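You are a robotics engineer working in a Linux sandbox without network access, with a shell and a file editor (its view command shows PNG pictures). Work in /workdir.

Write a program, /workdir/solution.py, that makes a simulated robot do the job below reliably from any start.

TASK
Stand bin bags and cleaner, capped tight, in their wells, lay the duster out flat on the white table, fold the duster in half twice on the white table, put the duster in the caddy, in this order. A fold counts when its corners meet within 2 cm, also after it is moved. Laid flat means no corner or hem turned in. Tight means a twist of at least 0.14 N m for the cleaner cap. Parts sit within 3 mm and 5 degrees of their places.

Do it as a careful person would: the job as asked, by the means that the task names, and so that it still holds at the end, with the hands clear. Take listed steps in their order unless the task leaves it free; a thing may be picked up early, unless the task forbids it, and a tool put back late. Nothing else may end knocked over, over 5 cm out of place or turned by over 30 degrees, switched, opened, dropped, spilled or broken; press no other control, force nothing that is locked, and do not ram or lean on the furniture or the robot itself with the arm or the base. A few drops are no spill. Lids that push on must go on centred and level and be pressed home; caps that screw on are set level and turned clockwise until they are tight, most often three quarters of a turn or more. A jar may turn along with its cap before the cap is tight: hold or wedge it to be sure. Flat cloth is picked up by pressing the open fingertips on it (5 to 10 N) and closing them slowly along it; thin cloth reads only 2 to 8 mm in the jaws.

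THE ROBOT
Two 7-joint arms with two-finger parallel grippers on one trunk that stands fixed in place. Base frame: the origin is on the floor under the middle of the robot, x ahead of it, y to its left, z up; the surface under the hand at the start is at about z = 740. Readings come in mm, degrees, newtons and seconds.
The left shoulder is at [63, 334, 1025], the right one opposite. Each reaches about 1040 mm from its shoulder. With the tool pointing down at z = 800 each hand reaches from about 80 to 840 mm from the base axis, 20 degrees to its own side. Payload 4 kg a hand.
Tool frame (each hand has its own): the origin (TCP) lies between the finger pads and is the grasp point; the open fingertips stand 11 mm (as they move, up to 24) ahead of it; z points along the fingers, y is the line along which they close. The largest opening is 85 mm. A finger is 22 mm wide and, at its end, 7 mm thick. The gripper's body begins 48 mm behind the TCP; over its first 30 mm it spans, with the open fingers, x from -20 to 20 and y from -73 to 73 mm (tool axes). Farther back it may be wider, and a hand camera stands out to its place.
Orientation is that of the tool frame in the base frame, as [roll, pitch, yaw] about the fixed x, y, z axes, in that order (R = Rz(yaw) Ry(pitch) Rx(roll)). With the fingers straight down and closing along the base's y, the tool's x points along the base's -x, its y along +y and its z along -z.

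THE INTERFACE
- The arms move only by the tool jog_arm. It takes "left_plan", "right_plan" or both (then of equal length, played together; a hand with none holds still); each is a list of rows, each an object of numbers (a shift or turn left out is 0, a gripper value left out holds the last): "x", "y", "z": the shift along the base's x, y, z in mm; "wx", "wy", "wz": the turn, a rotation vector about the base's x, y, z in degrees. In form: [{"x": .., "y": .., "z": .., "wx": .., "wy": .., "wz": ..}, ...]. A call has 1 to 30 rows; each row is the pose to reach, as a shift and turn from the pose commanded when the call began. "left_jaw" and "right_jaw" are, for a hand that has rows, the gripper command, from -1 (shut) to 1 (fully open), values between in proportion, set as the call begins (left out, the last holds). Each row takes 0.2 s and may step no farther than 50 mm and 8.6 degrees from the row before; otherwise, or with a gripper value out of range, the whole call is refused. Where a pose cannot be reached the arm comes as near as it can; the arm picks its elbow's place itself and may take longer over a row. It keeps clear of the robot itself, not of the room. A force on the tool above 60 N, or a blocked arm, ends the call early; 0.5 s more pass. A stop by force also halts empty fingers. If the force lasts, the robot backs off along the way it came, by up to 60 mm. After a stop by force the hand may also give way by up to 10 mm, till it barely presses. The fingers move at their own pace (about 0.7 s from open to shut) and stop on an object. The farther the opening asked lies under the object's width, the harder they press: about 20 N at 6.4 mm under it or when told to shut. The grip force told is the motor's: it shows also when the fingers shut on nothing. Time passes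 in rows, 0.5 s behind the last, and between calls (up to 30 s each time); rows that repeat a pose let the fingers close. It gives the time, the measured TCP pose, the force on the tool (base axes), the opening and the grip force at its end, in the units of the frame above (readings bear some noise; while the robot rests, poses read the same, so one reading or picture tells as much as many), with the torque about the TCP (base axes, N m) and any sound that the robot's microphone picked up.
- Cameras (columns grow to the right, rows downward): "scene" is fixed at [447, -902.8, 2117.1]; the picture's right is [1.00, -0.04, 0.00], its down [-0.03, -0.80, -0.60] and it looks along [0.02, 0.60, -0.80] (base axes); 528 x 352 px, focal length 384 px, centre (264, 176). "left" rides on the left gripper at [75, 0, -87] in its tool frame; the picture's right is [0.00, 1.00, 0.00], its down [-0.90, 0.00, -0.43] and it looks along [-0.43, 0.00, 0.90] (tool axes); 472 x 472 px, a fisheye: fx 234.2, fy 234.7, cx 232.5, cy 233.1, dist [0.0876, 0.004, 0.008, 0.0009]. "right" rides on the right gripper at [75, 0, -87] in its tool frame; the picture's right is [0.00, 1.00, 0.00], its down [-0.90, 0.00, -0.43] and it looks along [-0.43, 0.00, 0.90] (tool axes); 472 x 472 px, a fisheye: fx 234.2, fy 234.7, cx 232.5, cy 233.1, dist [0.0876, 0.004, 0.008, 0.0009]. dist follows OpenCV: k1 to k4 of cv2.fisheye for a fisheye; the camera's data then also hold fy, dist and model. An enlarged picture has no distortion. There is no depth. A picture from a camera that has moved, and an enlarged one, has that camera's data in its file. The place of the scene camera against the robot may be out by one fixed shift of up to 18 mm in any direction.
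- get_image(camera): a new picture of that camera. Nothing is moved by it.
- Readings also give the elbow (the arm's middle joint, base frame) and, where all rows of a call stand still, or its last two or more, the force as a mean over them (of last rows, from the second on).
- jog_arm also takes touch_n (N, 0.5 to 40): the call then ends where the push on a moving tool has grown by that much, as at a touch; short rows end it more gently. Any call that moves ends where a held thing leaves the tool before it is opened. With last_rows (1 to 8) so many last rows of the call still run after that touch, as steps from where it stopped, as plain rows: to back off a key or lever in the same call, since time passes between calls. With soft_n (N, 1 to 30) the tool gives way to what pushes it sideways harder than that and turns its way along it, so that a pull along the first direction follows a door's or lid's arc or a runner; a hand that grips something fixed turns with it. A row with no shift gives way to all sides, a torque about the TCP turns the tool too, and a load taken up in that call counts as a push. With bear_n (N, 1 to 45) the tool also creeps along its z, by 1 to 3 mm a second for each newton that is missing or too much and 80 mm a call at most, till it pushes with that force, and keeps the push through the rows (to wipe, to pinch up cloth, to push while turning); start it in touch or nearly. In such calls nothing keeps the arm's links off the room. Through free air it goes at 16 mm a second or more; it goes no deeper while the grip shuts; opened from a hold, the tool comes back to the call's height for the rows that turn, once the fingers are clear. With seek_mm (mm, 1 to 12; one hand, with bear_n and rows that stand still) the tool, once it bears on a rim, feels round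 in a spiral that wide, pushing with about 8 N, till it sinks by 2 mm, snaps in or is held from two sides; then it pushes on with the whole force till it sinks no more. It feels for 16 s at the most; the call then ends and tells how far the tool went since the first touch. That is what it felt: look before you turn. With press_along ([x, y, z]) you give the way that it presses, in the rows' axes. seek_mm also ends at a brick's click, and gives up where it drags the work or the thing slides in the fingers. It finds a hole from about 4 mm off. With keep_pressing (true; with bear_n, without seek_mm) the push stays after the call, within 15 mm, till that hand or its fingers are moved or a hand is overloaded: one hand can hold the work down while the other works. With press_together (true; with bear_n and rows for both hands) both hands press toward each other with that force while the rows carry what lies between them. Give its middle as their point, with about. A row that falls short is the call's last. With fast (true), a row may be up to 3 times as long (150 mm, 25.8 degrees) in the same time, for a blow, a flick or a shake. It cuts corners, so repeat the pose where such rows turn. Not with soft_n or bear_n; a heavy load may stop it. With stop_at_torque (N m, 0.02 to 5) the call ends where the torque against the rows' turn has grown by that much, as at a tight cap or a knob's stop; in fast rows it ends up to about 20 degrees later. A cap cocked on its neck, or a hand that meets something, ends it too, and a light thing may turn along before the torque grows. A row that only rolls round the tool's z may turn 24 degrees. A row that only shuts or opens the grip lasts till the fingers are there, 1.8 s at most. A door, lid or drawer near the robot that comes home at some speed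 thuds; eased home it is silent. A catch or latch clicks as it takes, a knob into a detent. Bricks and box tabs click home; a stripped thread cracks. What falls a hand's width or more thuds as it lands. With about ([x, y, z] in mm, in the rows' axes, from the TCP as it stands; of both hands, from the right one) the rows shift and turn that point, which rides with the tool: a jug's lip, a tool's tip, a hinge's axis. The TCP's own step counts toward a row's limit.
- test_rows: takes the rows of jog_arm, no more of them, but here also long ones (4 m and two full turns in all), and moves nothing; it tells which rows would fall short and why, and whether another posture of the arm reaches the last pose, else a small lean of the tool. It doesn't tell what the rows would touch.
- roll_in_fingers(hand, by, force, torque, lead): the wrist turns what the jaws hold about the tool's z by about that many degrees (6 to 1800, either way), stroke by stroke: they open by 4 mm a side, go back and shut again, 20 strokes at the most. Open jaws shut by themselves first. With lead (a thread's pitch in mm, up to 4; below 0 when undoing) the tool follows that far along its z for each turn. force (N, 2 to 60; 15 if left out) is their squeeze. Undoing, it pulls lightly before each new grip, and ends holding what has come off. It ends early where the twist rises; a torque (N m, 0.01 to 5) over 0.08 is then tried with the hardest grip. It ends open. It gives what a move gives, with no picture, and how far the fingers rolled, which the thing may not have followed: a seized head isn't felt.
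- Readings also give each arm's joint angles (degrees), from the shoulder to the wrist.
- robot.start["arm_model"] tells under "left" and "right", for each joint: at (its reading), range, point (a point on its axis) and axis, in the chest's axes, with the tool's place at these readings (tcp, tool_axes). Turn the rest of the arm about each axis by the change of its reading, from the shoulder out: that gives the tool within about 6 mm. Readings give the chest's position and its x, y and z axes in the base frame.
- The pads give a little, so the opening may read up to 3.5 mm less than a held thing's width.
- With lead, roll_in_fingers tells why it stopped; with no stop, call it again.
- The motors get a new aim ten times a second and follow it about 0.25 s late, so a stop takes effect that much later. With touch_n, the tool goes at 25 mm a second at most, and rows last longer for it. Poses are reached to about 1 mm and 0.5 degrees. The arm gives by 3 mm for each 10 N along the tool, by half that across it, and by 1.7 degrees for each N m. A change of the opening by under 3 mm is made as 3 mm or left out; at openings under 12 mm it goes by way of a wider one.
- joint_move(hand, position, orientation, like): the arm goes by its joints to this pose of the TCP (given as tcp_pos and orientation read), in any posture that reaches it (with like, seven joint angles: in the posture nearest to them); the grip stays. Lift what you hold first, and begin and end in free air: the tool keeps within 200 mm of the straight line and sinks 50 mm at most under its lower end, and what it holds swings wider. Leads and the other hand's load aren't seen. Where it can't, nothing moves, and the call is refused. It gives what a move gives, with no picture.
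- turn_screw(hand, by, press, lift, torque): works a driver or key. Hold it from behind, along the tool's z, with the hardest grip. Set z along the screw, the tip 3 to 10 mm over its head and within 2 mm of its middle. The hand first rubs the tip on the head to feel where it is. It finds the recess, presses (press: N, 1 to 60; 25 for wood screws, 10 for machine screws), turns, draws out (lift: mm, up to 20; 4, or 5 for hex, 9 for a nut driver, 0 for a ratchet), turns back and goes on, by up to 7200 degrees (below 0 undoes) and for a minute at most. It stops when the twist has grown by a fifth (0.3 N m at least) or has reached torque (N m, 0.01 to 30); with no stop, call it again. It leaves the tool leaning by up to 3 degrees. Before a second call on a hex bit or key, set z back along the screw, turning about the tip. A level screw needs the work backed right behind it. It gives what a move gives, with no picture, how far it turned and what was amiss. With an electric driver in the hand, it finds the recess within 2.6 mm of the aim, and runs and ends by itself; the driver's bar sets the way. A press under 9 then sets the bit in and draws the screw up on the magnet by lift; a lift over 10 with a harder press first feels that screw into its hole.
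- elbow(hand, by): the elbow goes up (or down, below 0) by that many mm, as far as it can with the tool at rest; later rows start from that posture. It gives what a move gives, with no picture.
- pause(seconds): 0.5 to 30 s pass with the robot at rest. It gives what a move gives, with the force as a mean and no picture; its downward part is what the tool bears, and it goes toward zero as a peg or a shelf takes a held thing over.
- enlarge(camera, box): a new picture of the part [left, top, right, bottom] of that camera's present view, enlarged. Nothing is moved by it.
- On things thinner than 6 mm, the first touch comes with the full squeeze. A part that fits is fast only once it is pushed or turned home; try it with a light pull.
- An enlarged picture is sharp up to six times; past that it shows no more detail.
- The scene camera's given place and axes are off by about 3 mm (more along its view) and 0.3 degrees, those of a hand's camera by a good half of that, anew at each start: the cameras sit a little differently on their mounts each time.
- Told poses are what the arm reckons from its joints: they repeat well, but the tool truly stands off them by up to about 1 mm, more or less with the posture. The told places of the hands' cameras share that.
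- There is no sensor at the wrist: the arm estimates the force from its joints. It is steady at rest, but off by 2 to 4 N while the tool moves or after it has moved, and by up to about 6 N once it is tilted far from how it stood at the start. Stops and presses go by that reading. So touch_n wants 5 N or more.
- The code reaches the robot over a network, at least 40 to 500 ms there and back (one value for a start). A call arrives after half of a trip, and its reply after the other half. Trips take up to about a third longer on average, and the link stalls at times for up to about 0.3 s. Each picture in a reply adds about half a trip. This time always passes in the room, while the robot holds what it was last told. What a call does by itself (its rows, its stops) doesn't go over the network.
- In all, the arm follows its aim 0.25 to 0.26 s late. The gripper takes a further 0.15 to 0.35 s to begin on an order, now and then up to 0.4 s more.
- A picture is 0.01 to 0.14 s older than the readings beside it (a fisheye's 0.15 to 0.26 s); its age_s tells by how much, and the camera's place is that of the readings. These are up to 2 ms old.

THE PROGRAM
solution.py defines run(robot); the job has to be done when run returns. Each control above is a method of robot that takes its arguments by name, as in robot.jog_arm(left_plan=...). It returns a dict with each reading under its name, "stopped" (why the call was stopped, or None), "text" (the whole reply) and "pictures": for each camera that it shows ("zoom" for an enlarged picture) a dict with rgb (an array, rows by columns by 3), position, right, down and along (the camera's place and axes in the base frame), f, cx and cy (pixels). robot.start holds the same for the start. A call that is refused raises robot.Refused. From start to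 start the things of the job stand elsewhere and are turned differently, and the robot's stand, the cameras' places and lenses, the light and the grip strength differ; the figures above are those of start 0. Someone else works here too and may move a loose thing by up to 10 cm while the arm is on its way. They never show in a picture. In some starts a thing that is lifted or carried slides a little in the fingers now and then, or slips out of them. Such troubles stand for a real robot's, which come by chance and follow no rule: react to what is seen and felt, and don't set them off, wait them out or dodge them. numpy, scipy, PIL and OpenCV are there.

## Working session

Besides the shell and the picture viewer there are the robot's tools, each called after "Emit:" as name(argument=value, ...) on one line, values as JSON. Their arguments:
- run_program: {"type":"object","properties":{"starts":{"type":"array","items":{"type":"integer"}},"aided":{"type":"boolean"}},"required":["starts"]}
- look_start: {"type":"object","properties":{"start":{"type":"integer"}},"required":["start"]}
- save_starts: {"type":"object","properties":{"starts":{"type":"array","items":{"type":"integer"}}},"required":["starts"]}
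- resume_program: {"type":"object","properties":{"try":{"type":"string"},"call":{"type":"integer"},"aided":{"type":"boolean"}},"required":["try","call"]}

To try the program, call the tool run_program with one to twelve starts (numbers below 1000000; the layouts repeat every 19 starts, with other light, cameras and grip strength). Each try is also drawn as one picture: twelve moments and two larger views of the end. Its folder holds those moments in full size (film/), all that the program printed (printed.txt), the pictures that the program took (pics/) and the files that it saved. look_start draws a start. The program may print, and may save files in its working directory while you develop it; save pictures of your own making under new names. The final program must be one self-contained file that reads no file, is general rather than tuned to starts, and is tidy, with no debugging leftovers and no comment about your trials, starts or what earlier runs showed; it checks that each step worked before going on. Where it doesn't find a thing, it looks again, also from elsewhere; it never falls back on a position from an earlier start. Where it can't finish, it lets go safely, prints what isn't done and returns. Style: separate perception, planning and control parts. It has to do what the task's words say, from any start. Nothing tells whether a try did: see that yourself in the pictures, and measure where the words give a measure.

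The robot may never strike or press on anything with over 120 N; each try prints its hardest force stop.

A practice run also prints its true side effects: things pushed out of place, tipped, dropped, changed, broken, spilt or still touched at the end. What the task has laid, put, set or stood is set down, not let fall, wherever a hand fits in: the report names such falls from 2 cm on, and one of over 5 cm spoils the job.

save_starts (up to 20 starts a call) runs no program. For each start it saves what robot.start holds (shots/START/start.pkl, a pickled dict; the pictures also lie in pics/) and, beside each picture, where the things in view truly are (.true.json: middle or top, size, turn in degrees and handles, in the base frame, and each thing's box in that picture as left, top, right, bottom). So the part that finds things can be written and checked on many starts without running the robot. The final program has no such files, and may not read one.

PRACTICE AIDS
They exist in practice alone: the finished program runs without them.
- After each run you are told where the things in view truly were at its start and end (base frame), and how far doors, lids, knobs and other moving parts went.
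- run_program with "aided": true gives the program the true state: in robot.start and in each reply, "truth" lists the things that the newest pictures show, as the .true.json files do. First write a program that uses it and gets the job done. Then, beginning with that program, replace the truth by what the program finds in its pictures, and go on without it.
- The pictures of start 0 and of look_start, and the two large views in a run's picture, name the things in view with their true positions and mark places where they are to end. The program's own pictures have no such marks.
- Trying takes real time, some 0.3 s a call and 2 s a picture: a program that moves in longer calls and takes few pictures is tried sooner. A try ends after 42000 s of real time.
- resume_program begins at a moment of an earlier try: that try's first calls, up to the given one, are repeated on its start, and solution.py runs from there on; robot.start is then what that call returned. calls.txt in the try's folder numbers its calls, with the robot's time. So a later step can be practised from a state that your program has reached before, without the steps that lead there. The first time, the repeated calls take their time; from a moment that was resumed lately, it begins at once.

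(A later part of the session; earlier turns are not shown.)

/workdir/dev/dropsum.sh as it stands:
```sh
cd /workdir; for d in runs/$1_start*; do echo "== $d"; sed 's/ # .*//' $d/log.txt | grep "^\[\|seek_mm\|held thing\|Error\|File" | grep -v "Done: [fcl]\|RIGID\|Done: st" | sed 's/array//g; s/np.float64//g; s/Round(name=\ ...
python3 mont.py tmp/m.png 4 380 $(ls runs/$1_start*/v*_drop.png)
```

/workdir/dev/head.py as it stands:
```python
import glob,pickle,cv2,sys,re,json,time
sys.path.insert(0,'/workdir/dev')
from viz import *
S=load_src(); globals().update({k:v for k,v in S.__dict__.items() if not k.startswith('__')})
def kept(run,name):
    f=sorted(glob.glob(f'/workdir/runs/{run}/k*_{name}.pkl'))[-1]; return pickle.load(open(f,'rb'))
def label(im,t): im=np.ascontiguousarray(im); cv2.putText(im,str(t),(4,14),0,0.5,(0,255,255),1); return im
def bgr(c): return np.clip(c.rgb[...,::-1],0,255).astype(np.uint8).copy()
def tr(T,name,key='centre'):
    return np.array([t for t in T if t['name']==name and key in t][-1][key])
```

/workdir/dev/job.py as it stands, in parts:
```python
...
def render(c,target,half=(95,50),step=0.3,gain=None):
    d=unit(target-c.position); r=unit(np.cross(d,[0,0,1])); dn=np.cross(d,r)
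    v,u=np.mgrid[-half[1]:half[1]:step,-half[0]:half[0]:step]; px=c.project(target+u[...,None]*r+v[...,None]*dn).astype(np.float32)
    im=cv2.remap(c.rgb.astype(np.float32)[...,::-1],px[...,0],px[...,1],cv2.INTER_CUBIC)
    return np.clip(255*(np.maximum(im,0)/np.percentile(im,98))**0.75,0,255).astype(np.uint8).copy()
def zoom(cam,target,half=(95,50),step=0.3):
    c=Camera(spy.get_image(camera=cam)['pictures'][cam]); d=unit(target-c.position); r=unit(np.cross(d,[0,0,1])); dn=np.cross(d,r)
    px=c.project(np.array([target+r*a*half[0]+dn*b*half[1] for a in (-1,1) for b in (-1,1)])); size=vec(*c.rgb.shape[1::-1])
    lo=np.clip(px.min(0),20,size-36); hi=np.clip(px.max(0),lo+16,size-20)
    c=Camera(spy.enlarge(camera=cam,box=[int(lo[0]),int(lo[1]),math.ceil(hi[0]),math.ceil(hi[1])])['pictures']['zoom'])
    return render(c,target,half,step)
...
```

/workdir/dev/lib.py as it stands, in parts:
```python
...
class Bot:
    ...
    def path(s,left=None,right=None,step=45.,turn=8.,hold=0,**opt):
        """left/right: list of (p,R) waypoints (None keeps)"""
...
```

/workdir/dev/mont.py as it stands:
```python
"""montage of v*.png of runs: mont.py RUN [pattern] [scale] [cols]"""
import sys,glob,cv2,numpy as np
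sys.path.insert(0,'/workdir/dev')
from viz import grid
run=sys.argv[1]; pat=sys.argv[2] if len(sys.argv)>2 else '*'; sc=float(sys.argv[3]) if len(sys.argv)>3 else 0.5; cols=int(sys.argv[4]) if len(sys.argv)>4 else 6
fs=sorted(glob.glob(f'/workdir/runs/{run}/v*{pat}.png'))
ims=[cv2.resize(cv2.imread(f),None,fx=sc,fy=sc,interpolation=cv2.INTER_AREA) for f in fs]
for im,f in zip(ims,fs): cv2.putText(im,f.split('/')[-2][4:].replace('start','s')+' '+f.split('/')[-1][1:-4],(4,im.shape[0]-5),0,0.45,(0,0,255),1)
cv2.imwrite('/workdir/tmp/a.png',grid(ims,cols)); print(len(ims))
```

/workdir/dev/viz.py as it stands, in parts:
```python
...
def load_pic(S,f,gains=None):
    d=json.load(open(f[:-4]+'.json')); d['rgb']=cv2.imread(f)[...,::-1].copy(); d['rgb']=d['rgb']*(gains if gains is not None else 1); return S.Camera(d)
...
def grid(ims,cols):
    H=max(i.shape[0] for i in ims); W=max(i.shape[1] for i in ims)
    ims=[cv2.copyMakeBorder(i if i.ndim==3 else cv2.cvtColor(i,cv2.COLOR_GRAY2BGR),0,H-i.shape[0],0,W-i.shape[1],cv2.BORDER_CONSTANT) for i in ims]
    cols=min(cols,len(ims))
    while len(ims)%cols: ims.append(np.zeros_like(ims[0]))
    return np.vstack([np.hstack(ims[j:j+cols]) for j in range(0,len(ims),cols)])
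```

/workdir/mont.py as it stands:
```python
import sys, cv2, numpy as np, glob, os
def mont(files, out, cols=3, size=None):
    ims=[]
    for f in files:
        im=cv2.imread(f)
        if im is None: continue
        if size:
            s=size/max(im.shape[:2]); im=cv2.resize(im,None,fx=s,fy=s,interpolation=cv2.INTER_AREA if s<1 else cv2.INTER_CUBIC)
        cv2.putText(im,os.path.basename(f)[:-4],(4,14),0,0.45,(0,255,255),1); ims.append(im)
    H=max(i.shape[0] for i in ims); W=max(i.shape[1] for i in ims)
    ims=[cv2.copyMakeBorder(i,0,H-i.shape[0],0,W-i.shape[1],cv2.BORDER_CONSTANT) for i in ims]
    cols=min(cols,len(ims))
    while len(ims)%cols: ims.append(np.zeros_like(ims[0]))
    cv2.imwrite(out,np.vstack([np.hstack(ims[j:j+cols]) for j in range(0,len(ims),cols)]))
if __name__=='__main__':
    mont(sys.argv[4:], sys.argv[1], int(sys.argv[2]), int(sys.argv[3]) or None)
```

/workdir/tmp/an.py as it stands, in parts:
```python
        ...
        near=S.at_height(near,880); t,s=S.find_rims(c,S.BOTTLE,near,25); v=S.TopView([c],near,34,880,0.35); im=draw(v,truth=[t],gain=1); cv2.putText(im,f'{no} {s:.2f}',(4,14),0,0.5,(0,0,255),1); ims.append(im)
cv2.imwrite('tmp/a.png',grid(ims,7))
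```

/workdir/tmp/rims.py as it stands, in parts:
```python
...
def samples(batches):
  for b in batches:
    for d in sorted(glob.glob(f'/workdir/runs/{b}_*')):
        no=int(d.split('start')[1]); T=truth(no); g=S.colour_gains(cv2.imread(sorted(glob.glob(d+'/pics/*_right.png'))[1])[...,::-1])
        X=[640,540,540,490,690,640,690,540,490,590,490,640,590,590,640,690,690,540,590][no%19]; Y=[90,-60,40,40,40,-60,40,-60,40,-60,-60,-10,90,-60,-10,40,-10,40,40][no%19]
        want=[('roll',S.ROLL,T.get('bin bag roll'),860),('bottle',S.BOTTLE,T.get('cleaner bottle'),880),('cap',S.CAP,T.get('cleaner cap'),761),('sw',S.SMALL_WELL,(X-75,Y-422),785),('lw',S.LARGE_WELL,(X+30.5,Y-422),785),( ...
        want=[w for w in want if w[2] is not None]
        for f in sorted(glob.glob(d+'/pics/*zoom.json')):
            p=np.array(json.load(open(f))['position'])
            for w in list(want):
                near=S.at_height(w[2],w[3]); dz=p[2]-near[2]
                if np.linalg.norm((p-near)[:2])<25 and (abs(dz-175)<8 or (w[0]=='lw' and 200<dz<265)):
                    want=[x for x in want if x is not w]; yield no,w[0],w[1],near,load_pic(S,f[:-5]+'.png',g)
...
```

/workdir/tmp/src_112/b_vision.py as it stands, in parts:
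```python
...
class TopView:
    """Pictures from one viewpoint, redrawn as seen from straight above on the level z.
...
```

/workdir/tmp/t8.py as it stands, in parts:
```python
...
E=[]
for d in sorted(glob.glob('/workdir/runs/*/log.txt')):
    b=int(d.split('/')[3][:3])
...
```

Emit:
run_program(starts=[1805,1808,1809,1811,1812,1813,1814,1815,1816,1817,1818,1819], aided=true)

```text
start 1805: the program ran to its end; ended at 453 s after 242 calls; force stops 0; side effects: none; picture: runs/113_start1805/film.png
truly, at the start (base frame, mm): cleaner bottle middle [416.0, -391.0, 810.0], turned 164.0 degrees; bin bag roll middle [462.0, -20.0, 800.0], turned -177.0 degrees; cleaner cap middle [428.0, -115.0, 750.0], turned 123.0 degrees; duster middle [631.0, 436.0, 761.0], its own corners [[515.0, 394.0, 761.0], [624.0, 346.0, 748.0], [640.0, 396.0, 794.0], [670.0, 582.0, 743.0]], 31% lying open; white table top [640.0, 90.0, 740.0], turned -90.0 degrees; caddy top [620.0, -180.0, 744.0], turned -90.0 degrees; caddy middle [620.0, -220.0, 762.0], turned -90.0 degrees
truly, at the end (base frame, mm): cleaner bottle middle [670.0, -332.0, 814.0], turned 28.0 degrees; bin bag roll middle [566.0, -332.0, 804.0], turned 48.0 degrees; cleaner cap middle [670.0, -332.0, 881.0], turned 44.0 degrees; duster middle [631.0, 436.0, 761.0], its own corners [[515.0, 394.0, 761.0], [624.0, 346.0, 748.0], [640.0, 396.0, 794.0], [670.0, 582.0, 743.0]], 31% lying open; white table top [640.0, 90.0, 740.0], turned -90.0 degrees; caddy top [620.0, -180.0, 744.0], turned -90.0 degrees; caddy middle [620.0, -220.0, 762.0], turned -90.0 degrees; rag middle [570.0, -679.0, 752.0], its own corners [[525.0, -614.0, 743.0], [520.0, -625.0, 749.0], [498.0, -630.0, 743.0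], [512.0, -619.0, 758.0]], 31% lying open

start 1808: the program ran to its end; ended at 755 s after 350 calls; force stops 0; side effects: none; picture: runs/113_start1808/film.png
truly, at the start (base frame, mm): cleaner bottle middle [306.0, -490.0, 810.0], turned -30.0 degrees; bin bag roll middle [300.0, -104.0, 800.0], turned 133.0 degrees; cleaner cap middle [272.0, -233.0, 750.0], turned 137.0 degrees; duster middle [369.0, 335.0, 761.0], its own corners [[269.0, 266.0, 758.0], [385.0, 249.0, 749.0], [390.0, 304.0, 790.0], [366.0, 487.0, 743.0]], 32% lying open; white table top [490.0, 40.0, 740.0], turned -90.0 degrees; caddy top [470.0, -230.0, 744.0], turned -90.0 degrees; caddy middle [470.0, -270.0, 762.0], turned -90.0 degrees
truly, at the end (base frame, mm): cleaner bottle middle [400.0, -30.0, 810.0], turned -30.0 degrees; bin bag roll middle [555.0, 32.0, 758.0], turned 36.0 degrees; cleaner cap middle [272.0, -233.0, 750.0], turned 137.0 degrees; duster middle [369.0, 335.0, 761.0], its own corners [[269.0, 266.0, 758.0], [385.0, 249.0, 749.0], [390.0, 304.0, 790.0], [366.0, 487.0, 743.0]], 32% lying open; white table top [490.0, 40.0, 740.0], turned -90.0 degrees; caddy top [470.0, -230.0, 744.0], turned -90.0 degrees; caddy middle [470.0, -270.0, 762.0], turned -90.0 degrees; order thirteen bag middle [610.0, -700.0, 868.0], turned -87.0 degrees; rag middle [420.0, -729.0, 752.0], its own corners [[375.0, -664.0, 743.0], [370.0, -675.0, 749.0], [348.0, -680.0, 743.0], [362.0, -669.0, 758.0]], 31% lying open

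start 1809: the program ran to its end; ended at 434 s after 230 calls; force stops 0; side effects: none; picture: runs/113_start1809/film.png
truly, at the start (base frame, mm): cleaner bottle middle [441.0, -301.0, 810.0], turned -83.0 degrees; bin bag roll middle [455.0, -72.0, 800.0], turned -163.0 degrees; cleaner cap middle [479.0, -210.0, 750.0], turned 174.0 degrees; duster middle [691.0, 376.0, 760.0], its own corners [[586.0, 439.0, 751.0], [661.0, 276.0, 745.0], [685.0, 309.0, 791.0], [766.0, 504.0, 743.0]], 33% lying open; white table top [690.0, 40.0, 740.0], turned -90.0 degrees; caddy top [670.0, -230.0, 744.0], turned -90.0 degrees; caddy middle [670.0, -270.0, 762.0], turned -90.0 degrees
truly, at the end (base frame, mm): cleaner bottle middle [721.0, -382.0, 814.0], turned 158.0 degrees; bin bag roll middle [616.0, -382.0, 804.0], turned 77.0 degrees; cleaner cap middle [721.0, -382.0, 881.0], turned 121.0 degrees; duster middle [691.0, 376.0, 760.0], its own corners [[586.0, 439.0, 751.0], [661.0, 276.0, 745.0], [685.0, 309.0, 791.0], [766.0, 504.0, 743.0]], 33% lying open; white table top [690.0, 40.0, 740.0], turned -90.0 degrees; caddy top [670.0, -230.0, 744.0], turned -90.0 degrees; caddy middle [670.0, -270.0, 762.0], turned -90.0 degrees

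start 1811: the program ran to its end; ended at 495 s after 267 calls; force stops 0; side effects: none; picture: runs/113_start1811/film.png
truly, at the start (base frame, mm): cleaner bottle middle [465.0, -279.0, 810.0], turned -141.0 degrees; bin bag roll middle [503.0, -60.0, 800.0], turned 11.0 degrees; cleaner cap middle [614.0, -504.0, 750.0], turned 117.0 degrees; duster middle [602.0, 275.0, 761.0], its own corners [[485.0, 328.0, 746.0], [567.0, 188.0, 746.0], [575.0, 216.0, 805.0], [674.0, 410.0, 745.0]], 32% lying open; white table top [690.0, 40.0, 740.0], turned -90.0 degrees; caddy top [670.0, -230.0, 744.0], turned -90.0 degrees; caddy middle [670.0, -270.0, 762.0], turned -90.0 degrees
truly, at the end (base frame, mm): cleaner bottle middle [721.0, -381.0, 814.0], turned 99.0 degrees; bin bag roll middle [615.0, -381.0, 804.0], turned -109.0 degrees; cleaner cap middle [721.0, -381.0, 881.0], turned 132.0 degrees; duster middle [602.0, 275.0, 761.0], its own corners [[485.0, 328.0, 746.0], [567.0, 188.0, 746.0], [575.0, 216.0, 805.0], [674.0, 410.0, 745.0]], 32% lying open; white table top [690.0, 40.0, 740.0], turned -90.0 degrees; caddy top [670.0, -230.0, 744.0], turned -90.0 degrees; caddy middle [670.0, -270.0, 762.0], turned -90.0 degrees

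start 1812: the program ran to its end; ended at 530 s after 267 calls; force stops 0; side effects: none; picture: runs/113_start1812/film.png
truly, at the start (base frame, mm): cleaner bottle middle [335.0, -418.0, 810.0], turned -114.0 degrees; bin bag roll middle [321.0, -544.0, 800.0], turned -122.0 degrees; cleaner cap middle [288.0, -191.0, 750.0], turned 10.0 degrees; duster middle [534.0, 286.0, 759.0], its own corners [[409.0, 329.0, 746.0], [502.0, 195.0, 746.0], [526.0, 220.0, 791.0], [599.0, 426.0, 743.0]], 33% lying open; white table top [540.0, -60.0, 740.0], turned -90.0 degrees; caddy top [520.0, -330.0, 744.0], turned -90.0 degrees; caddy middle [520.0, -370.0, 762.0], turned -90.0 degrees
truly, at the end (base frame, mm): cleaner bottle middle [570.0, -483.0, 814.0], turned 123.0 degrees; bin bag roll middle [465.0, -482.0, 804.0], turned -167.0 degrees; cleaner cap middle [570.0, -483.0, 881.0], turned -85.0 degrees; duster middle [534.0, 286.0, 759.0], its own corners [[409.0, 329.0, 746.0], [502.0, 195.0, 746.0], [526.0, 220.0, 791.0], [599.0, 426.0, 743.0]], 33% lying open; white table top [540.0, -60.0, 740.0], turned -90.0 degrees; caddy top [520.0, -330.0, 744.0], turned -90.0 degrees; caddy middle [520.0, -370.0, 762.0], turned -90.0 degrees

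start 1813: the program ran to its end; ended at 580 s after 315 calls; force stops 0; side effects: none; picture: runs/113_start1813/film.png
truly, at the start (base frame, mm): cleaner bottle middle [283.0, -24.0, 810.0], turned -94.0 degrees; bin bag roll middle [290.0, -178.0, 800.0], turned 156.0 degrees; cleaner cap middle [294.0, -351.0, 750.0], turned 98.0 degrees; duster middle [404.0, 339.0, 761.0], its own corners [[302.0, 273.0, 759.0], [417.0, 252.0, 749.0], [422.0, 303.0, 792.0], [407.0, 491.0, 743.0]], 31% lying open; white table top [490.0, 40.0, 740.0], turned -90.0 degrees; caddy top [470.0, -230.0, 744.0], turned -90.0 degrees; caddy middle [470.0, -270.0, 762.0], turned -90.0 degrees
truly, at the end (base frame, mm): cleaner bottle middle [520.0, -383.0, 814.0], turned 127.0 degrees; bin bag roll middle [415.0, -383.0, 804.0], turned 36.0 degrees; cleaner cap middle [520.0, -383.0, 881.0], turned 11.0 degrees; duster middle [404.0, 339.0, 761.0], its own corners [[302.0, 273.0, 759.0], [417.0, 252.0, 749.0], [422.0, 303.0, 792.0], [407.0, 491.0, 743.0]], 31% lying open; white table top [490.0, 40.0, 740.0], turned -90.0 degrees; caddy top [470.0, -231.0, 744.0], turned -90.0 degrees; caddy middle [470.0, -271.0, 762.0], turned -90.0 degrees; order thirteen bag middle [610.0, -700.0, 868.0], turned -87.0 degrees; rag middle [420.0, -729.0, 752.0], its own corners [[375.0, -664.0, 743.0], [370.0, -675.0, 749.0], [348.0, -680.0, 743.0], [362.0, -669.0, 758.0]], 31% lying open

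start 1814: the program ran to its end; ended at 575 s after 275 calls; force stops 0; side effects: none; picture: runs/113_start1814/film.png
truly, at the start (base frame, mm): cleaner bottle middle [403.0, -579.0, 810.0], turned 79.0 degrees; bin bag roll middle [461.0, -120.0, 800.0], turned 59.0 degrees; cleaner cap middle [396.0, -468.0, 750.0], turned 100.0 degrees; duster middle [528.0, 334.0, 760.0], its own corners [[417.0, 393.0, 757.0], [498.0, 238.0, 746.0], [514.0, 267.0, 793.0], [601.0, 467.0, 743.0]], 33% lying open; white table top [590.0, -60.0, 740.0], turned -90.0 degrees; caddy top [570.0, -330.0, 744.0], turned -90.0 degrees; rag middle [521.0, -829.0, 752.0], its own corners [[475.0, -764.0, 743.0], [470.0, -775.0, 749.0], [448.0, -780.0, 743.0], [463.0, -769.0, 758.0]], 31% lying open; order thirteen bag middle [710.0, -800.0, 868.0], turned -87.0 degrees
truly, at the end (base frame, mm): cleaner bottle middle [620.0, -481.0, 814.0], turned -42.0 degrees; bin bag roll middle [514.0, -482.0, 804.0], turned -61.0 degrees; cleaner cap middle [620.0, -481.0, 881.0], turned 57.0 degrees; duster middle [528.0, 334.0, 760.0], its own corners [[417.0, 393.0, 757.0], [498.0, 238.0, 746.0], [514.0, 267.0, 793.0], [601.0, 467.0, 743.0]], 33% lying open; white table top [590.0, -60.0, 740.0], turned -90.0 degrees; caddy top [570.0, -330.0, 744.0], turned -90.0 degrees; caddy middle [570.0, -370.0, 762.0], turned -90.0 degrees

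start 1815: the program ran to its end; ended at 513 s after 272 calls; force stops 0; side effects: none; picture: runs/113_start1815/film.png
truly, at the start (base frame, mm): cleaner bottle middle [284.0, -452.0, 810.0], turned 132.0 degrees; bin bag roll middle [321.0, -329.0, 800.0], turned 83.0 degrees; cleaner cap middle [278.0, -383.0, 750.0], turned -91.0 degrees; duster middle [409.0, 298.0, 760.0], its own corners [[290.0, 342.0, 756.0], [389.0, 195.0, 745.0], [408.0, 231.0, 793.0], [471.0, 434.0, 743.0]], 33% lying open; white table top [490.0, -60.0, 740.0], turned -90.0 degrees; caddy top [470.0, -330.0, 744.0], turned -90.0 degrees; caddy middle [470.0, -370.0, 762.0], turned -90.0 degrees
truly, at the end (base frame, mm): cleaner bottle middle [520.0, -482.0, 814.0], turned 12.0 degrees; bin bag roll middle [415.0, -482.0, 804.0], turned -8.0 degrees; cleaner cap middle [520.0, -482.0, 881.0], turned 109.0 degrees; duster middle [409.0, 298.0, 760.0], its own corners [[290.0, 342.0, 756.0], [389.0, 195.0, 745.0], [408.0, 231.0, 793.0], [471.0, 434.0, 743.0]], 33% lying open; white table top [490.0, -60.0, 740.0], turned -90.0 degrees; caddy top [470.0, -330.0, 744.0], turned -90.0 degrees; caddy middle [470.0, -370.0, 762.0], turned -90.0 degrees

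start 1816: the program ran to its end; ended at 355 s after 225 calls; force stops 0; side effects: none; picture: runs/113_start1816/film.png
truly, at the start (base frame, mm): cleaner bottle middle [415.0, -430.0, 810.0], turned -95.0 degrees; bin bag roll middle [433.0, -127.0, 800.0], turned -112.0 degrees; cleaner cap middle [438.0, -348.0, 750.0], turned -4.0 degrees; duster middle [609.0, 323.0, 760.0], its own corners [[480.0, 370.0, 750.0], [571.0, 235.0, 746.0], [595.0, 259.0, 793.0], [688.0, 455.0, 743.0]], 34% lying open; white table top [640.0, -10.0, 740.0], turned -90.0 degrees; caddy top [620.0, -280.0, 744.0], turned -90.0 degrees; caddy middle [620.0, -320.0, 762.0], turned -90.0 degrees
truly, at the end (base frame, mm): cleaner bottle middle [671.0, -432.0, 814.0], turned 143.0 degrees; bin bag roll middle [565.0, -431.0, 804.0], turned 128.0 degrees; cleaner cap middle [671.0, -432.0, 881.0], turned -81.0 degrees; duster middle [609.0, 323.0, 760.0], its own corners [[480.0, 370.0, 750.0], [571.0, 235.0, 746.0], [595.0, 259.0, 793.0], [688.0, 455.0, 743.0]], 34% lying open; white table top [640.0, -10.0, 740.0], turned -90.0 degrees; caddy top [620.0, -280.0, 744.0], turned -90.0 degrees; caddy middle [620.0, -320.0, 762.0], turned -90.0 degrees

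start 1817: the program ran to its end; ended at 416 s after 259 calls; force stops 0; side effects: none; picture: runs/113_start1817/film.png
truly, at the start (base frame, mm): cleaner bottle middle [398.0, -344.0, 810.0], turned -108.0 degrees; bin bag roll middle [400.0, -181.0, 800.0], turned -63.0 degrees; cleaner cap middle [348.0, -14.0, 750.0], turned -37.0 degrees; duster middle [588.0, 366.0, 760.0], its own corners [[500.0, 450.0, 756.0], [539.0, 275.0, 745.0], [567.0, 303.0, 794.0], [682.0, 480.0, 743.0]], 34% lying open; white table top [590.0, 90.0, 740.0], turned -90.0 degrees; caddy top [570.0, -180.0, 744.0], turned -90.0 degrees; caddy middle [570.0, -220.0, 762.0], turned -90.0 degrees
truly, at the end (base frame, mm): cleaner bottle middle [619.0, -332.0, 814.0], turned 52.0 degrees; bin bag roll middle [515.0, -331.0, 804.0], turned 177.0 degrees; cleaner cap middle [619.0, -332.0, 881.0], turned -167.0 degrees; duster middle [588.0, 366.0, 760.0], its own corners [[500.0, 450.0, 756.0], [539.0, 275.0, 745.0], [567.0, 303.0, 794.0], [682.0, 480.0, 743.0]], 34% lying open; white table top [590.0, 90.0, 740.0], turned -90.0 degrees; caddy top [570.0, -180.0, 744.0], turned -90.0 degrees; caddy middle [570.0, -220.0, 762.0], turned -90.0 degrees; rag middle [520.0, -679.0, 752.0], its own corners [[475.0, -614.0, 743.0], [470.0, -626.0, 749.0], [448.0, -631.0, 743.0], [462.0, -619.0, 758.0]], 31% lying open; order thirteen bag middle [710.0, -650.0, 868.0], turned -87.0 degrees

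start 1818: the program ran to its end; ended at 373 s after 227 calls; force stops 0; side effects: none; picture: runs/113_start1818/film.png
truly, at the start (base frame, mm): cleaner bottle middle [380.0, -536.0, 810.0], turned -110.0 degrees; bin bag roll middle [403.0, -364.0, 800.0], turned -36.0 degrees; cleaner cap middle [392.0, -240.0, 750.0], turned 41.0 degrees; duster middle [546.0, 266.0, 760.0], its own corners [[432.0, 217.0, 758.0], [543.0, 176.0, 748.0], [565.0, 231.0, 774.0], [572.0, 414.0, 743.0]], 32% lying open; white table top [590.0, -60.0, 740.0], turned -90.0 degrees; caddy top [570.0, -330.0, 744.0], turned -90.0 degrees; rag middle [521.0, -829.0, 752.0], its own corners [[475.0, -764.0, 743.0], [470.0, -775.0, 749.0], [448.0, -780.0, 743.0], [463.0, -769.0, 758.0]], 31% lying open; order thirteen bag middle [710.0, -800.0, 868.0], turned -87.0 degrees
truly, at the end (base frame, mm): cleaner bottle middle [620.0, -483.0, 814.0], turned 129.0 degrees; bin bag roll middle [516.0, -482.0, 804.0], turned 168.0 degrees; cleaner cap middle [620.0, -483.0, 881.0], turned -10.0 degrees; duster middle [546.0, 266.0, 760.0], its own corners [[432.0, 217.0, 758.0], [543.0, 176.0, 748.0], [565.0, 231.0, 774.0], [572.0, 414.0, 743.0]], 32% lying open; white table top [590.0, -60.0, 740.0], turned -90.0 degrees; caddy top [570.0, -330.0, 744.0], turned -90.0 degrees; caddy middle [570.0, -370.0, 762.0], turned -90.0 degrees

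start 1819: the program ran to its end; ended at 426 s after 249 calls; force stops 0; side effects: none; picture: runs/113_start1819/film.png
truly, at the start (base frame, mm): cleaner bottle middle [392.0, -381.0, 810.0], turned 66.0 degrees; bin bag roll middle [424.0, -174.0, 800.0], turned -152.0 degrees; cleaner cap middle [429.0, -498.0, 750.0], turned -145.0 degrees; duster middle [524.0, 255.0, 761.0], its own corners [[417.0, 196.0, 764.0], [533.0, 168.0, 749.0], [546.0, 228.0, 775.0], [533.0, 406.0, 743.0]], 32% lying open; white table top [640.0, -10.0, 740.0], turned -90.0 degrees; caddy top [620.0, -280.0, 744.0], turned -90.0 degrees; caddy middle [620.0, -320.0, 762.0], turned -90.0 degrees
truly, at the end (base frame, mm): cleaner bottle middle [670.0, -432.0, 814.0], turned -59.0 degrees; bin bag roll middle [565.0, -433.0, 804.0], turned 88.0 degrees; cleaner cap middle [670.0, -432.0, 881.0], turned -174.0 degrees; duster middle [524.0, 255.0, 761.0], its own corners [[417.0, 196.0, 764.0], [533.0, 168.0, 749.0], [546.0, 228.0, 775.0], [533.0, 406.0, 743.0]], 32% lying open; white table top [640.0, -10.0, 740.0], turned -90.0 degrees; caddy top [620.0, -280.0, 744.0], turned -90.0 degrees; caddy middle [620.0, -320.0, 762.0], turned -90.0 degrees
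```

```bash
cd /workdir; sh dev/dropsum.sh 113 | grep -v "RIMS" | cut -c1-200; sed 's/ # .*//' runs/113_start1808/log.txt | sed -n '/c91 /,/c160 /p' | sed 's/ tz=.*o=/ o=/; s/array//g' | cut -c1-200 | grep -v "right_jaw=1.0" | head -40
```

```text
== runs/113_start1805
[72 t=139 r=111] place_bottle [477.  21. 880.]
[87 t=168 r=130] DROP captray at [ 571. -255.  836.]
[90 t=170 r=133] Trouble: the cleaner cap is not between the fingers.
[107 t=195 r=152] place_bottle [477.  21. 880.]
[228 t=431 r=389] look area 0.32 runs [64, 44, 42, 40, 38, 36] corners 2
[238 t=445 r=399] Done: see that bin bags and cleaner still stand in their wells.
== runs/113_start1808
[45 t=89 r=69] DROP roll at [ 226. -419.  888.]
[48 t=92 r=72] Trouble: the bin bag roll is not between the fingers.
[75 t=137 r=111] sees_lying ('bin bag roll', ([ 232., -408.,  758.]), True, (([ 197.5, -403.5,  758. ]), ([ 0.9961947 , -0.08715574,  0.        ])))
[75 t=137 r=112] SITE [381.  30. 767.] 298
[90 t=183 r=139] Trouble: the fingers did not close on the fallen bin bag roll.
[117 t=229 r=179] sees_lying ('bin bag roll', ([ 232., -402.,  758.]), True, (([ 202.83333333, -389.16666667,  758.        ]), ([ 0.95450127, -0.29820686,  0.        ])))
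[117 t=229 r=180] SITE [381.  30. 767.] 298
[132 t=276 r=206] Trouble: the fingers did not close on the fallen bin bag roll.
[161 t=324 r=248] sees_lying ('bin bag roll', ([ 232., -408.,  758.]), False, None)
[163 t=326 r=250] sees_lying ('bin bag roll', ([ 286., -402.,  758.]), True, (([ 286., -406.,  758.]), ([0.99939083, 0.0348995 , 0.        ])))
[177 t=356 r=271] place_bottle [400. -30. 880.]
[181 t=365 r=277] sees_lying ('bin bag roll', ([ 286., -406.,  758.]), True, (([ 291., -406.,  758.]), ([0.99939083, 0.0348995 , 0.        ])))
[181 t=365 r=278] SITE [556.  30. 767.] 306
[191 t=395 r=298] sees_lying ('bin bag roll', ([556.,  30., 758.]), False, None)
[191 t=395 r=298] Trouble: the bin bag roll is not where it was laid.
[214 t=431 r=330] sees_lying ('bin bag roll', ([ 220., -240.,  758.]), True, (([ 158.44444444, -260.55555556,  758.        ]), ([0.43837115, 0.89879405, 0.        ])))
[214 t=431 r=330] SITE [556.  30. 767.] 306
[229 t=482 r=359] Trouble: the fingers did not close on the fallen bin bag roll.
[254 t=520 r=393] sees_lying ('bin bag roll', ([196.,  72., 758.]), True, (([127.5       ,  97.27083333, 758.        ]), ([0.9998477 , 0.01745241, 0.        ])))
[254 t=520 r=394] SITE [556.  30. 767.] 306
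[269 t=568 r=420] Trouble: the fingers did not close on the fallen bin bag roll.
[290 t=603 r=451] sees_lying ('bin bag roll', ([ 244., -156.,  758.]), False, None)
[294 t=608 r=455] sees_lying ('bin bag roll', ([ 196., -264.,  758.]), True, (([ 157.90277778, -261.47222222,  758.        ]), ([0.42261826, 0.90630779, 0.        ])))
[294 t=608 r=455] SITE [556.  30. 767.] 306
[309 t=660 r=484] Trouble: the fingers did not close on the fallen bin bag roll.
[332 t=696 r=514] sees_lying ('bin bag roll', ([ 220., -240.,  758.]), True, (([ 158.025, -261.15 ,  758.   ]), ([0.4539905 , 0.89100652, 0.        ])))
[332 t=696 r=514] SITE [556.  30. 767.] 306
[347 t=749 r=542] Trouble: the fingers did not close on the fallen bin bag roll.
[350 t=755 r=545] Stopped, since the fingers did not close on the fallen bin bag roll. Not done: stand the bin bags in their well; cap the cleaner tight; stand the cleane
== runs/113_start1809
[67 t=131 r=103] DROP lane at [ 528. -464.  872.]
[70 t=134 r=105] place_bottle RAISED the cleaner bottle is not between the fingers
[70 t=134 r=105] Trouble: the cleaner bottle is not between the fingers.
[101 t=186 r=144] place_bottle [527. -29. 880.]
[216 t=412 r=374] look area 0.35 runs [94, 86, 70, 66, 64, 40, 40, 38] corners 5
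[226 t=426 r=385] Done: see that bin bags and cleaner still stand in their wells.
== runs/113_start1811
[73 t=116 r=95] HOLLOW False
[73 t=116 r=96] SITE [ 478. -330.  767.] 270
[105 t=202 r=159] HOLLOW True
[105 t=202 r=159] SITE [ 478. -330.  767.] 270
[135 t=286 r=220] HOLLOW False
[253 t=480 r=426] look area 0.32 runs [132, 68, 66, 38, 32] corners 14
[263 t=489 r=434] Done: see that bin bags and cleaner still stand in their wells.
== runs/113_start1812
[75 t=129 r=106] HOLLOW False
[75 t=129 r=106] SITE [573. -71. 767.] 297
[106 t=216 r=169] HOLLOW True
[106 t=216 r=169] SITE [573. -71. 767.] 297
[137 t=298 r=228] HOLLOW False
[253 t=511 r=448] look area 0.35 runs [108, 94, 66, 64, 44, 40, 38] corners 6
[263 t=523 r=457] Done: see that bin bags and cleaner still stand in their wells.
== runs/113_start1813
[75 t=117 r=98] HOLLOW False
[75 t=117 r=98] SITE [554.  28. 767.] 306
[105 t=206 r=161] HOLLOW True
[105 t=206 r=161] SITE [554.  28. 767.] 306
[137 t=294 r=225] HOLLOW False
[145 t=311 r=234] Trouble: the fingers did not close on the cleaner cap.
[166 t=338 r=259] sees_lying ('cleaner cap', ([398., -34., 757.]), False, None)
[168 t=340 r=261] sees_lying ('cleaner cap', ([398., -34., 757.]), False, None)
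[170 t=341 r=262] sees_lying ('cleaner cap', ([398., -40., 757.]), False, None)
[185 t=356 r=278] HOLLOW False
[301 t=559 r=484] look area 0.33 runs [50, 48, 40, 38, 34] corners 8
[311 t=567 r=491] Done: see that bin bags and cleaner still stand in their wells.
== runs/113_start1814
[77 t=143 r=115] HOLLOW False
[77 t=143 r=116] SITE [557. -70. 767.] 278
[108 t=233 r=178] HOLLOW True
[108 t=233 r=179] SITE [557. -70. 767.] 278
[139 t=321 r=238] HOLLOW False
[261 t=554 r=470] look area 0.34 runs [100, 84, 84, 70, 56, 44] corners 10
[271 t=568 r=479] Done: see that bin bags and cleaner still stand in their wells.
== runs/113_start1815
[77 t=119 r=100] HOLLOW False
[77 t=119 r=101] SITE [556. -72. 767.] 278
[109 t=210 r=167] HOLLOW True
[109 t=210 r=168] SITE [556. -72. 767.] 278
[138 t=285 r=221] HOLLOW False
[258 t=491 r=431] look area 0.35 runs [86, 86, 66, 56, 44, 42, 40, 38] corners 12
[268 t=501 r=439] Done: see that bin bags and cleaner still stand in their wells.
== runs/113_start1816
[68 t=109 r=94] DROP cleaner bottle 0.77 tilt 23 at [ 467. -139.  862.] gap 54.0
[71 t=112 r=96] Trouble: the cleaner bottle is not between the fingers.
[223 t=352 r=339] Done: see that bin bags and cleaner still stand in their wells.
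== runs/113_start1817
[82 t=136 r=107] Trouble: the fingers did not close on the cleaner cap.
[208 t=354 r=327] DROP capped cleaner 0.69 tilt 21 at [ 580. -166.  955.] gap 0.0
[211 t=355 r=329] Trouble: the capped cleaner is not between the fingers.
[257 t=413 r=379] Done: see that bin bags and cleaner still stand in their wells.
== runs/113_start1818
[51 t=81 r=67] DROP bin bag roll 0.7 tilt 24 at [ 484. -396.  903.] gap 0.0
[54 t=83 r=69] Trouble: the bin bag roll is not between the fingers.
[225 t=370 r=345] Done: see that bin bags and cleaner still stand in their wells.
== runs/113_start1819
[68 t=120 r=96] DROP cleaner bottle 0.33 tilt 25 at [ 414. -298.  862.] gap 95.0
[71 t=122 r=99] Trouble: the cleaner bottle is not between the fingers.
    c112 t=186.3 jog_arm  |r n=23 p=[441.1,-386.9,814.2] !! stopped in row 7 (right hand): the held thing left the tool; the commanded pose is now the measured one
[113 t=188 r=148] Trouble: the cleaner cap is not between the fingers.
[247 t=422 r=389] Done: see that bin bags and cleaner still stand in their wells.
    c91 t=185.0 jog_arm  |r n=7 p=[195.6,-419.0,959.3] f=[-0.5,1.9,-0.5] o=60.0 g=0.1 j=[-9,4,26,126,-1,72,31]
    c92 t=186.0 jog_arm  |r n=1 p=[195.9,-419.0,1001.0] f=[-1.2,0.0,-1.3] o=60.0 g=0.1 j=[-8,0,26,120,0,81,28]
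    c93 t=188.6 joint_move hand=right |r n=0 p=[430.7,-399.9,1049.3] f=[0.5,-0.1,-0.5] o=60.0 g=0.0 j=[-18,10,-8,94,2,75,9]
[107 t=207 r=159] RIMS bin bag roll [ 232. -408.  860.] [14.3 -5.8  0. ] 0.21
[109 t=210 r=161] RIMS bin bag roll [ 232. -408.  860.] [15.3 -6.3  0. ] 0.21
[111 t=215 r=165] RIMS bin bag roll [277.  33. 860.] [-23.2   9.1   0. ] 0.19
[113 t=218 r=167] RIMS bin bag roll [277.  33. 860.] [ -7.9 -13.5   0. ] 0.0
[117 t=229 r=179] sees_lying ('bin bag roll', ([ 232., -402.,  758.]), True, (([ 202.83333333, -389.16666667,  758.        ]), ([ 0.95450127, -0.29820686,  0.        ])))
[117 t=229 r=180] SITE [381.  30. 767.] 298
    c118 t=233.2 jog_arm right_jaw=0.41 |r n=6 p=[203.1,-388.8,915.1] f=[1.2,-0.3,-1.5] o=60.0 g=0.0 j=[-13,-10,8,143,2,47,3]
    c119 t=237.8 jog_arm touch_n=12 |r n=5 p=[203.0,-389.3,827.0] f=[-1.9,0.2,-0.2] o=60.0 g=0.1 j=[-16,22,9,139,-4,40,12]
    c120 t=241.0 jog_arm touch_n=12 |r n=2 p=[202.7,-389.1,766.7] f=[-1.1,1.5,-0.7] o=60.0 g=0.0 j=[-18,37,7,138,-7,30,14]
    c121 t=243.3 jog_arm right_jaw=-1.0 |r n=3 p=[202.7,-389.6,766.9] f=[-0.6,1.8,-1.0] o=0.0 g=20.2 j=[-17,37,7,138,-7,30,13]
    c122 t=245.3 jog_arm right_jaw=0.41 |r n=2 p=[202.8,-389.6,766.9] f=[-0.7,1.6,-0.8] o=60.8 g=0.1 j=[-17,37,7,138,-7,30,13]
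    c123 t=248.4 jog_arm right_jaw=0.41 |r n=11 p=[207.4,-373.1,915.3] f=[1.9,1.5,-1.1] o=60.8 g=0.0 j=[-10,-10,5,143,2,47,-3]
    c124 t=252.9 jog_arm touch_n=12 |r n=5 p=[208.1,-374.3,826.1] f=[0.4,0.2,-0.2] o=60.8 g=0.0 j=[-12,23,7,138,-3,40,4]
    c125 t=256.1 jog_arm touch_n=12 |r n=2 p=[207.4,-373.7,767.3] f=[0.2,-0.5,-1.8] o=60.8 g=0.1 j=[-13,36,5,138,-5,29,5]
    c126 t=258.6 jog_arm right_jaw=-1.0 |r n=3 p=[207.5,-373.7,767.5] f=[0.1,-0.5,-1.8] o=0.0 g=22.2 j=[-13,36,5,138,-5,29,5]
    c127 t=260.6 jog_arm right_jaw=0.41 |r n=2 p=[207.5,-373.7,767.5] f=[0.1,-0.5,-1.9] o=60.4 g=0.0 j=[-13,36,5,138,-5,29,5]
    c128 t=263.5 jog_arm right_jaw=0.41 |r n=10 p=[197.9,-404.8,915.2] f=[-1.1,1.3,-0.2] o=60.4 g=0.1 j=[-13,-11,13,143,3,47,7]
    c129 t=268.1 jog_arm touch_n=12 |r n=5 p=[197.6,-404.2,826.7] f=[1.2,0.8,0.6] o=60.4 g=0.0 j=[-17,22,15,139,-7,39,20]
    c130 t=271.3 jog_arm touch_n=12 |r n=2 p=[199.2,-404.4,779.1] f=[0.8,1.0,-1.4] o=60.4 g=0.0 j=[-19,34,12,139,-10,31,23] !! stopped in row 2 (right hand): the force on the tool changed by as much a
    c131 t=273.5 jog_arm right_jaw=-1.0 |r n=3 p=[198.8,-404.5,779.3] f=[0.7,0.9,-1.4] o=0.0 g=21.3 j=[-20,33,11,139,-10,31,24]
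    c132 t=275.7 jog_arm right_jaw=0.41 |r n=2 p=[198.7,-404.2,779.4] f=[1.1,0.8,1.9] o=60.0 g=0.0 j=[-20,33,11,139,-10,31,23]
[132 t=276 r=206] Trouble: the fingers did not close on the fallen bin bag roll.
    c133 t=277.9 jog_arm  |r n=7 p=[198.7,-404.2,959.4] f=[0.6,1.6,-1.0] o=60.0 g=0.1 j=[-14,4,16,125,-1,74,13]
    c134 t=279.0 jog_arm  |r n=1 p=[198.2,-404.6,999.8] f=[-1.3,1.0,-1.1] o=60.0 g=0.0 j=[-14,0,15,120,0,82,12]
    c135 t=281.3 joint_move hand=right |r n=0 p=[430.3,-399.9,1049.6] f=[-0.1,0.5,-0.9] o=60.0 g=0.1 j=[-17,10,-7,94,1,76,9]
[149 t=300 r=225] RIMS bin bag roll [ 232. -408.  860.] [15.  -7.6  0. ] 0.22
[151 t=303 r=228] RIMS bin bag roll [ 232. -408.  860.] [15.4 -6.1  0. ] 0.22
[153 t=308 r=231] RIMS bin bag roll [274.  36. 860.] [ -0.6 -24.1   0. ] 0.0
[155 t=311 r=234] RIMS bin bag roll [274.  36. 860.] [ -8.5 -12.3   0. ] 0.0
```

```bash
cd /workdir && cat > tmp/lying_set.py <<'E'
import sys,os; sys.path.insert(0,'dev')
from head import *
out=[]
for f in sorted(glob.glob('runs/*/log.txt')):
    L=open(f).read()
    if "sees_lying ('bin bag" not in L: continue
    d=os.path.dirname(f)
    for j in sorted(glob.glob(d+'/pics/*zoom.json')):
        J=json.load(open(j)); p=np.array(J['position'])
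        if abs(p[2]-1018)<1.2: out.append((j[:-5]+'.png',p))
print(len(out))
pickle.dump(out,open('tmp/lying_set.pkl','wb'))
ims=[]
for i,(f,p) in enumerate(out):
    c=load_pic(S,f); v=TopView([c],p,120,758,1.6); ims.append(label(np.clip(v.rgb[::-1,::-1,::-1]*1.2,0,255).astype(np.uint8),f'{i} '+f.split('/')[1].replace('start','')))
cv2.imwrite('tmp/a.png',grid(ims,12))
E
python3 tmp/lying_set.py
```

```text
77
```

View /workdir/tmp/a.png

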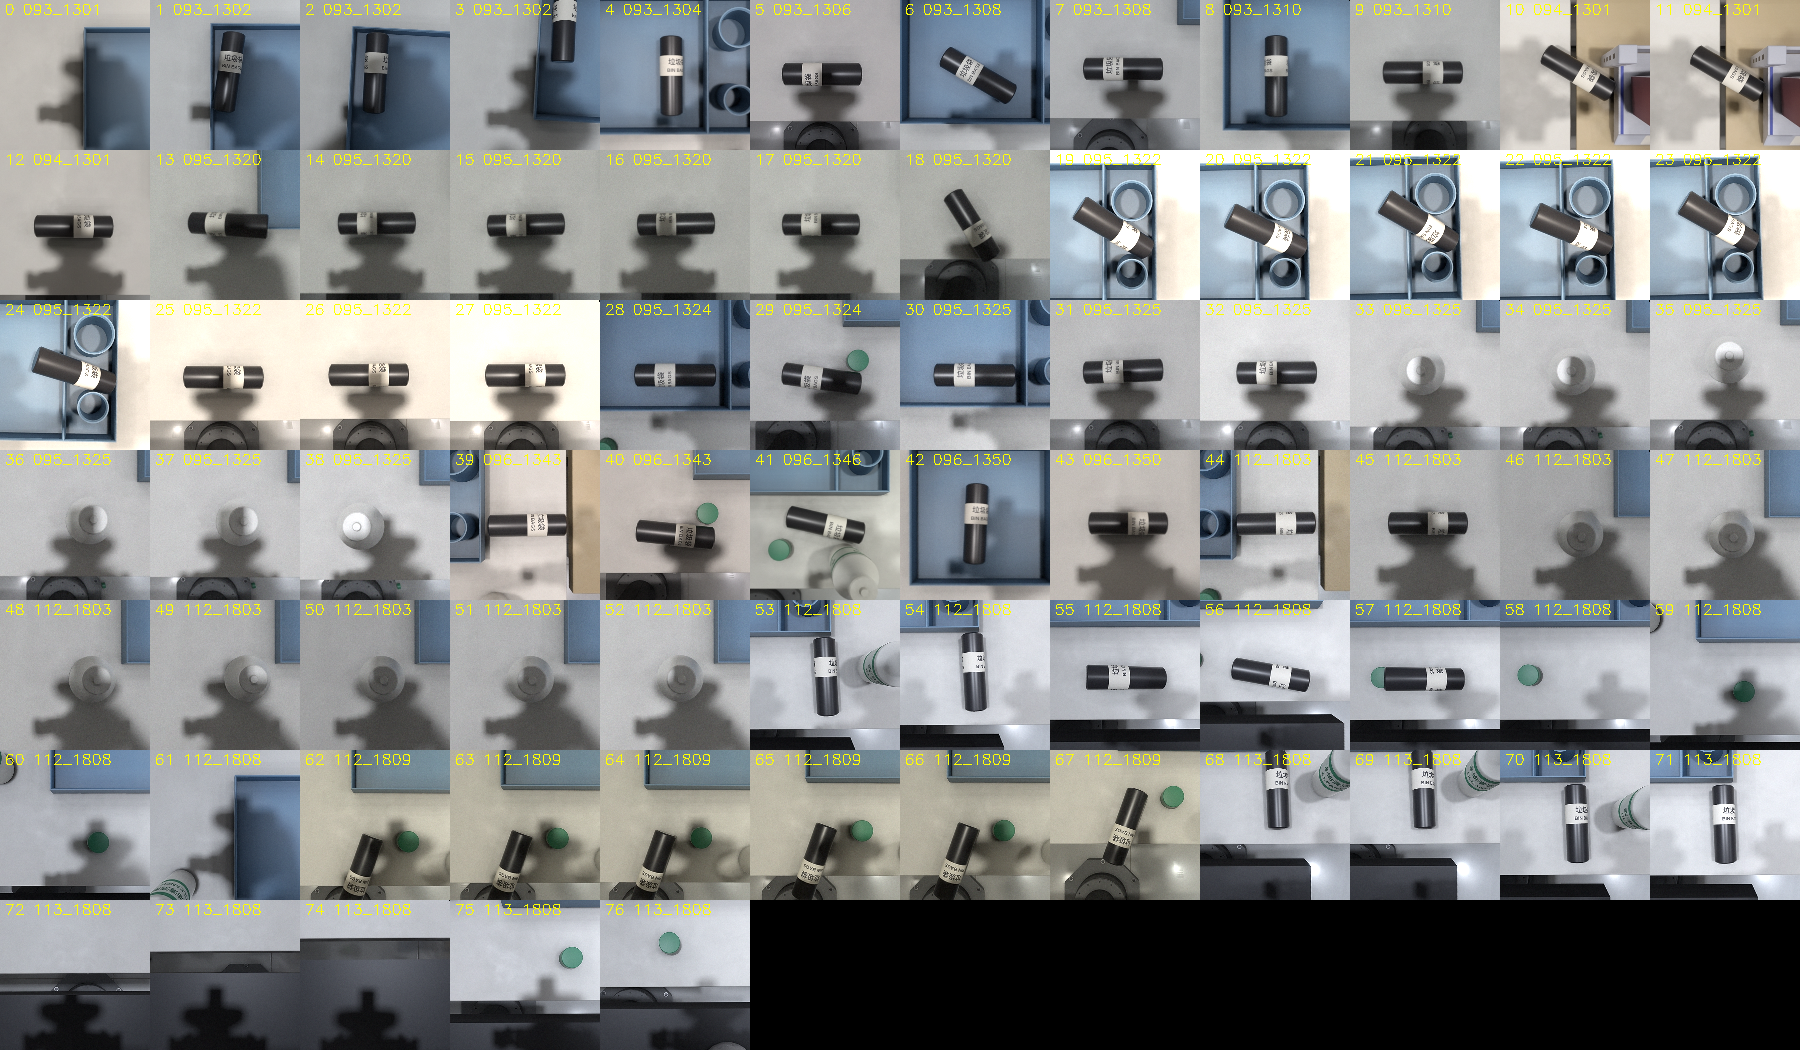

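```bash
cd /workdir && sed 's/ # .*//' runs/113_start1808/log.txt | sed -n '/c182 /,/c195 /p' | sed 's/ tz=.*o=/ o=/; s/array//g' | cut -c1-220; python3 - <<'E'
import json,glob
for j in sorted(glob.glob('/workdir/runs/113_start1808/pics/*zoom.json')):
    p=json.load(open(j))['position']
    if abs(p[0]-556)<30 and abs(p[1]-30)<30: print(j,p)
E
```

```text
    c182 t=367.6 jog_arm right_jaw=0.41 |r n=5 p=[291.8,-406.2,915.5] f=[0.1,-1.2,-1.5] o=60.4 g=0.0 j=[-20,3,-3,132,1,46,19]
    c183 t=372.2 jog_arm touch_n=12 |r n=3 p=[290.0,-405.3,826.8] f=[0.0,-0.4,0.7] o=60.4 g=0.1 j=[-20,18,-2,138,1,26,19]
    c184 t=375.4 jog_arm touch_n=12 |r n=2 p=[291.7,-406.6,767.5] f=[-1.4,0.1,-1.0] o=60.4 g=0.0 j=[-20,32,-2,138,4,17,17]
    c185 t=377.5 jog_arm right_jaw=-1.0 |r n=3 p=[291.6,-406.6,767.7] f=[-2.0,0.3,1.1] o=35.2 g=26.6 j=[-20,32,-2,138,4,17,16]
    c186 t=384.1 jog_arm  |r n=29 p=[555.8,30.1,791.8] f=[0.5,-0.2,-1.1] o=35.2 g=26.4 j=[40,55,9,67,-9,59,-84]
    c187 t=386.8 jog_arm touch_n=6 |r n=10 p=[556.3,30.2,774.1] f=[0.2,1.2,-2.4] o=35.2 g=26.5 j=[40,56,9,67,-9,57,-84] !! stopped in row 9 (right hand): the force on the tool changed by as much as was asked; the command
    c188 t=388.7 jog_arm right_jaw=0.41 |r n=2 p=[555.9,30.2,773.6] f=[0.4,1.0,-1.7] o=60.4 g=0.0 j=[40,56,9,68,-9,57,-84]
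    c189 t=391.6 jog_arm  |r n=7 p=[555.6,30.0,958.6] f=[-0.8,0.7,-0.3] o=60.4 g=0.0 j=[40,46,10,53,-8,81,-86]
    c190 t=395.2 jog_arm right_jaw=1.0 |r n=10 p=[481.2,29.7,932.4] f=[0.0,0.7,-0.7] o=85.2 g=0.1 j=[39,38,-2,73,1,68,-41]
[191 t=395 r=298] sees_lying ('bin bag roll', ([556.,  30., 758.]), False, None)
[191 t=395 r=298] Trouble: the bin bag roll is not where it was laid.
    c192 t=397.0 jog_arm  |r n=1 p=[481.2,29.8,959.9] f=[0.5,0.2,-0.8] o=85.2 g=0.1 j=[39,37,-2,70,1,73,-41]
    c193 t=398.0 jog_arm  |r n=1 p=[481.8,29.7,1000.5] f=[-1.3,-1.7,-0.3] o=85.2 g=0.0 j=[39,35,-2,65,1,79,-41]
    c194 t=401.6 joint_move hand=right |r n=0 p=[429.7,-400.1,1050.5] f=[0.6,1.8,-1.2] o=85.2 g=0.1 j=[-17,10,-8,95,1,75,10]
    c195 t=403.8 jog_arm right_jaw=1.0 |r n=7 p=[291.3,-477.8,972.7] f=[1.1,0.5,-1.8] o=85.2 g=0.0 j=[-31,1,2,120,0,59,32]
/workdir/runs/113_start1808/pics/228_zoom.json [555.5, 29.8, 1019.9]
```

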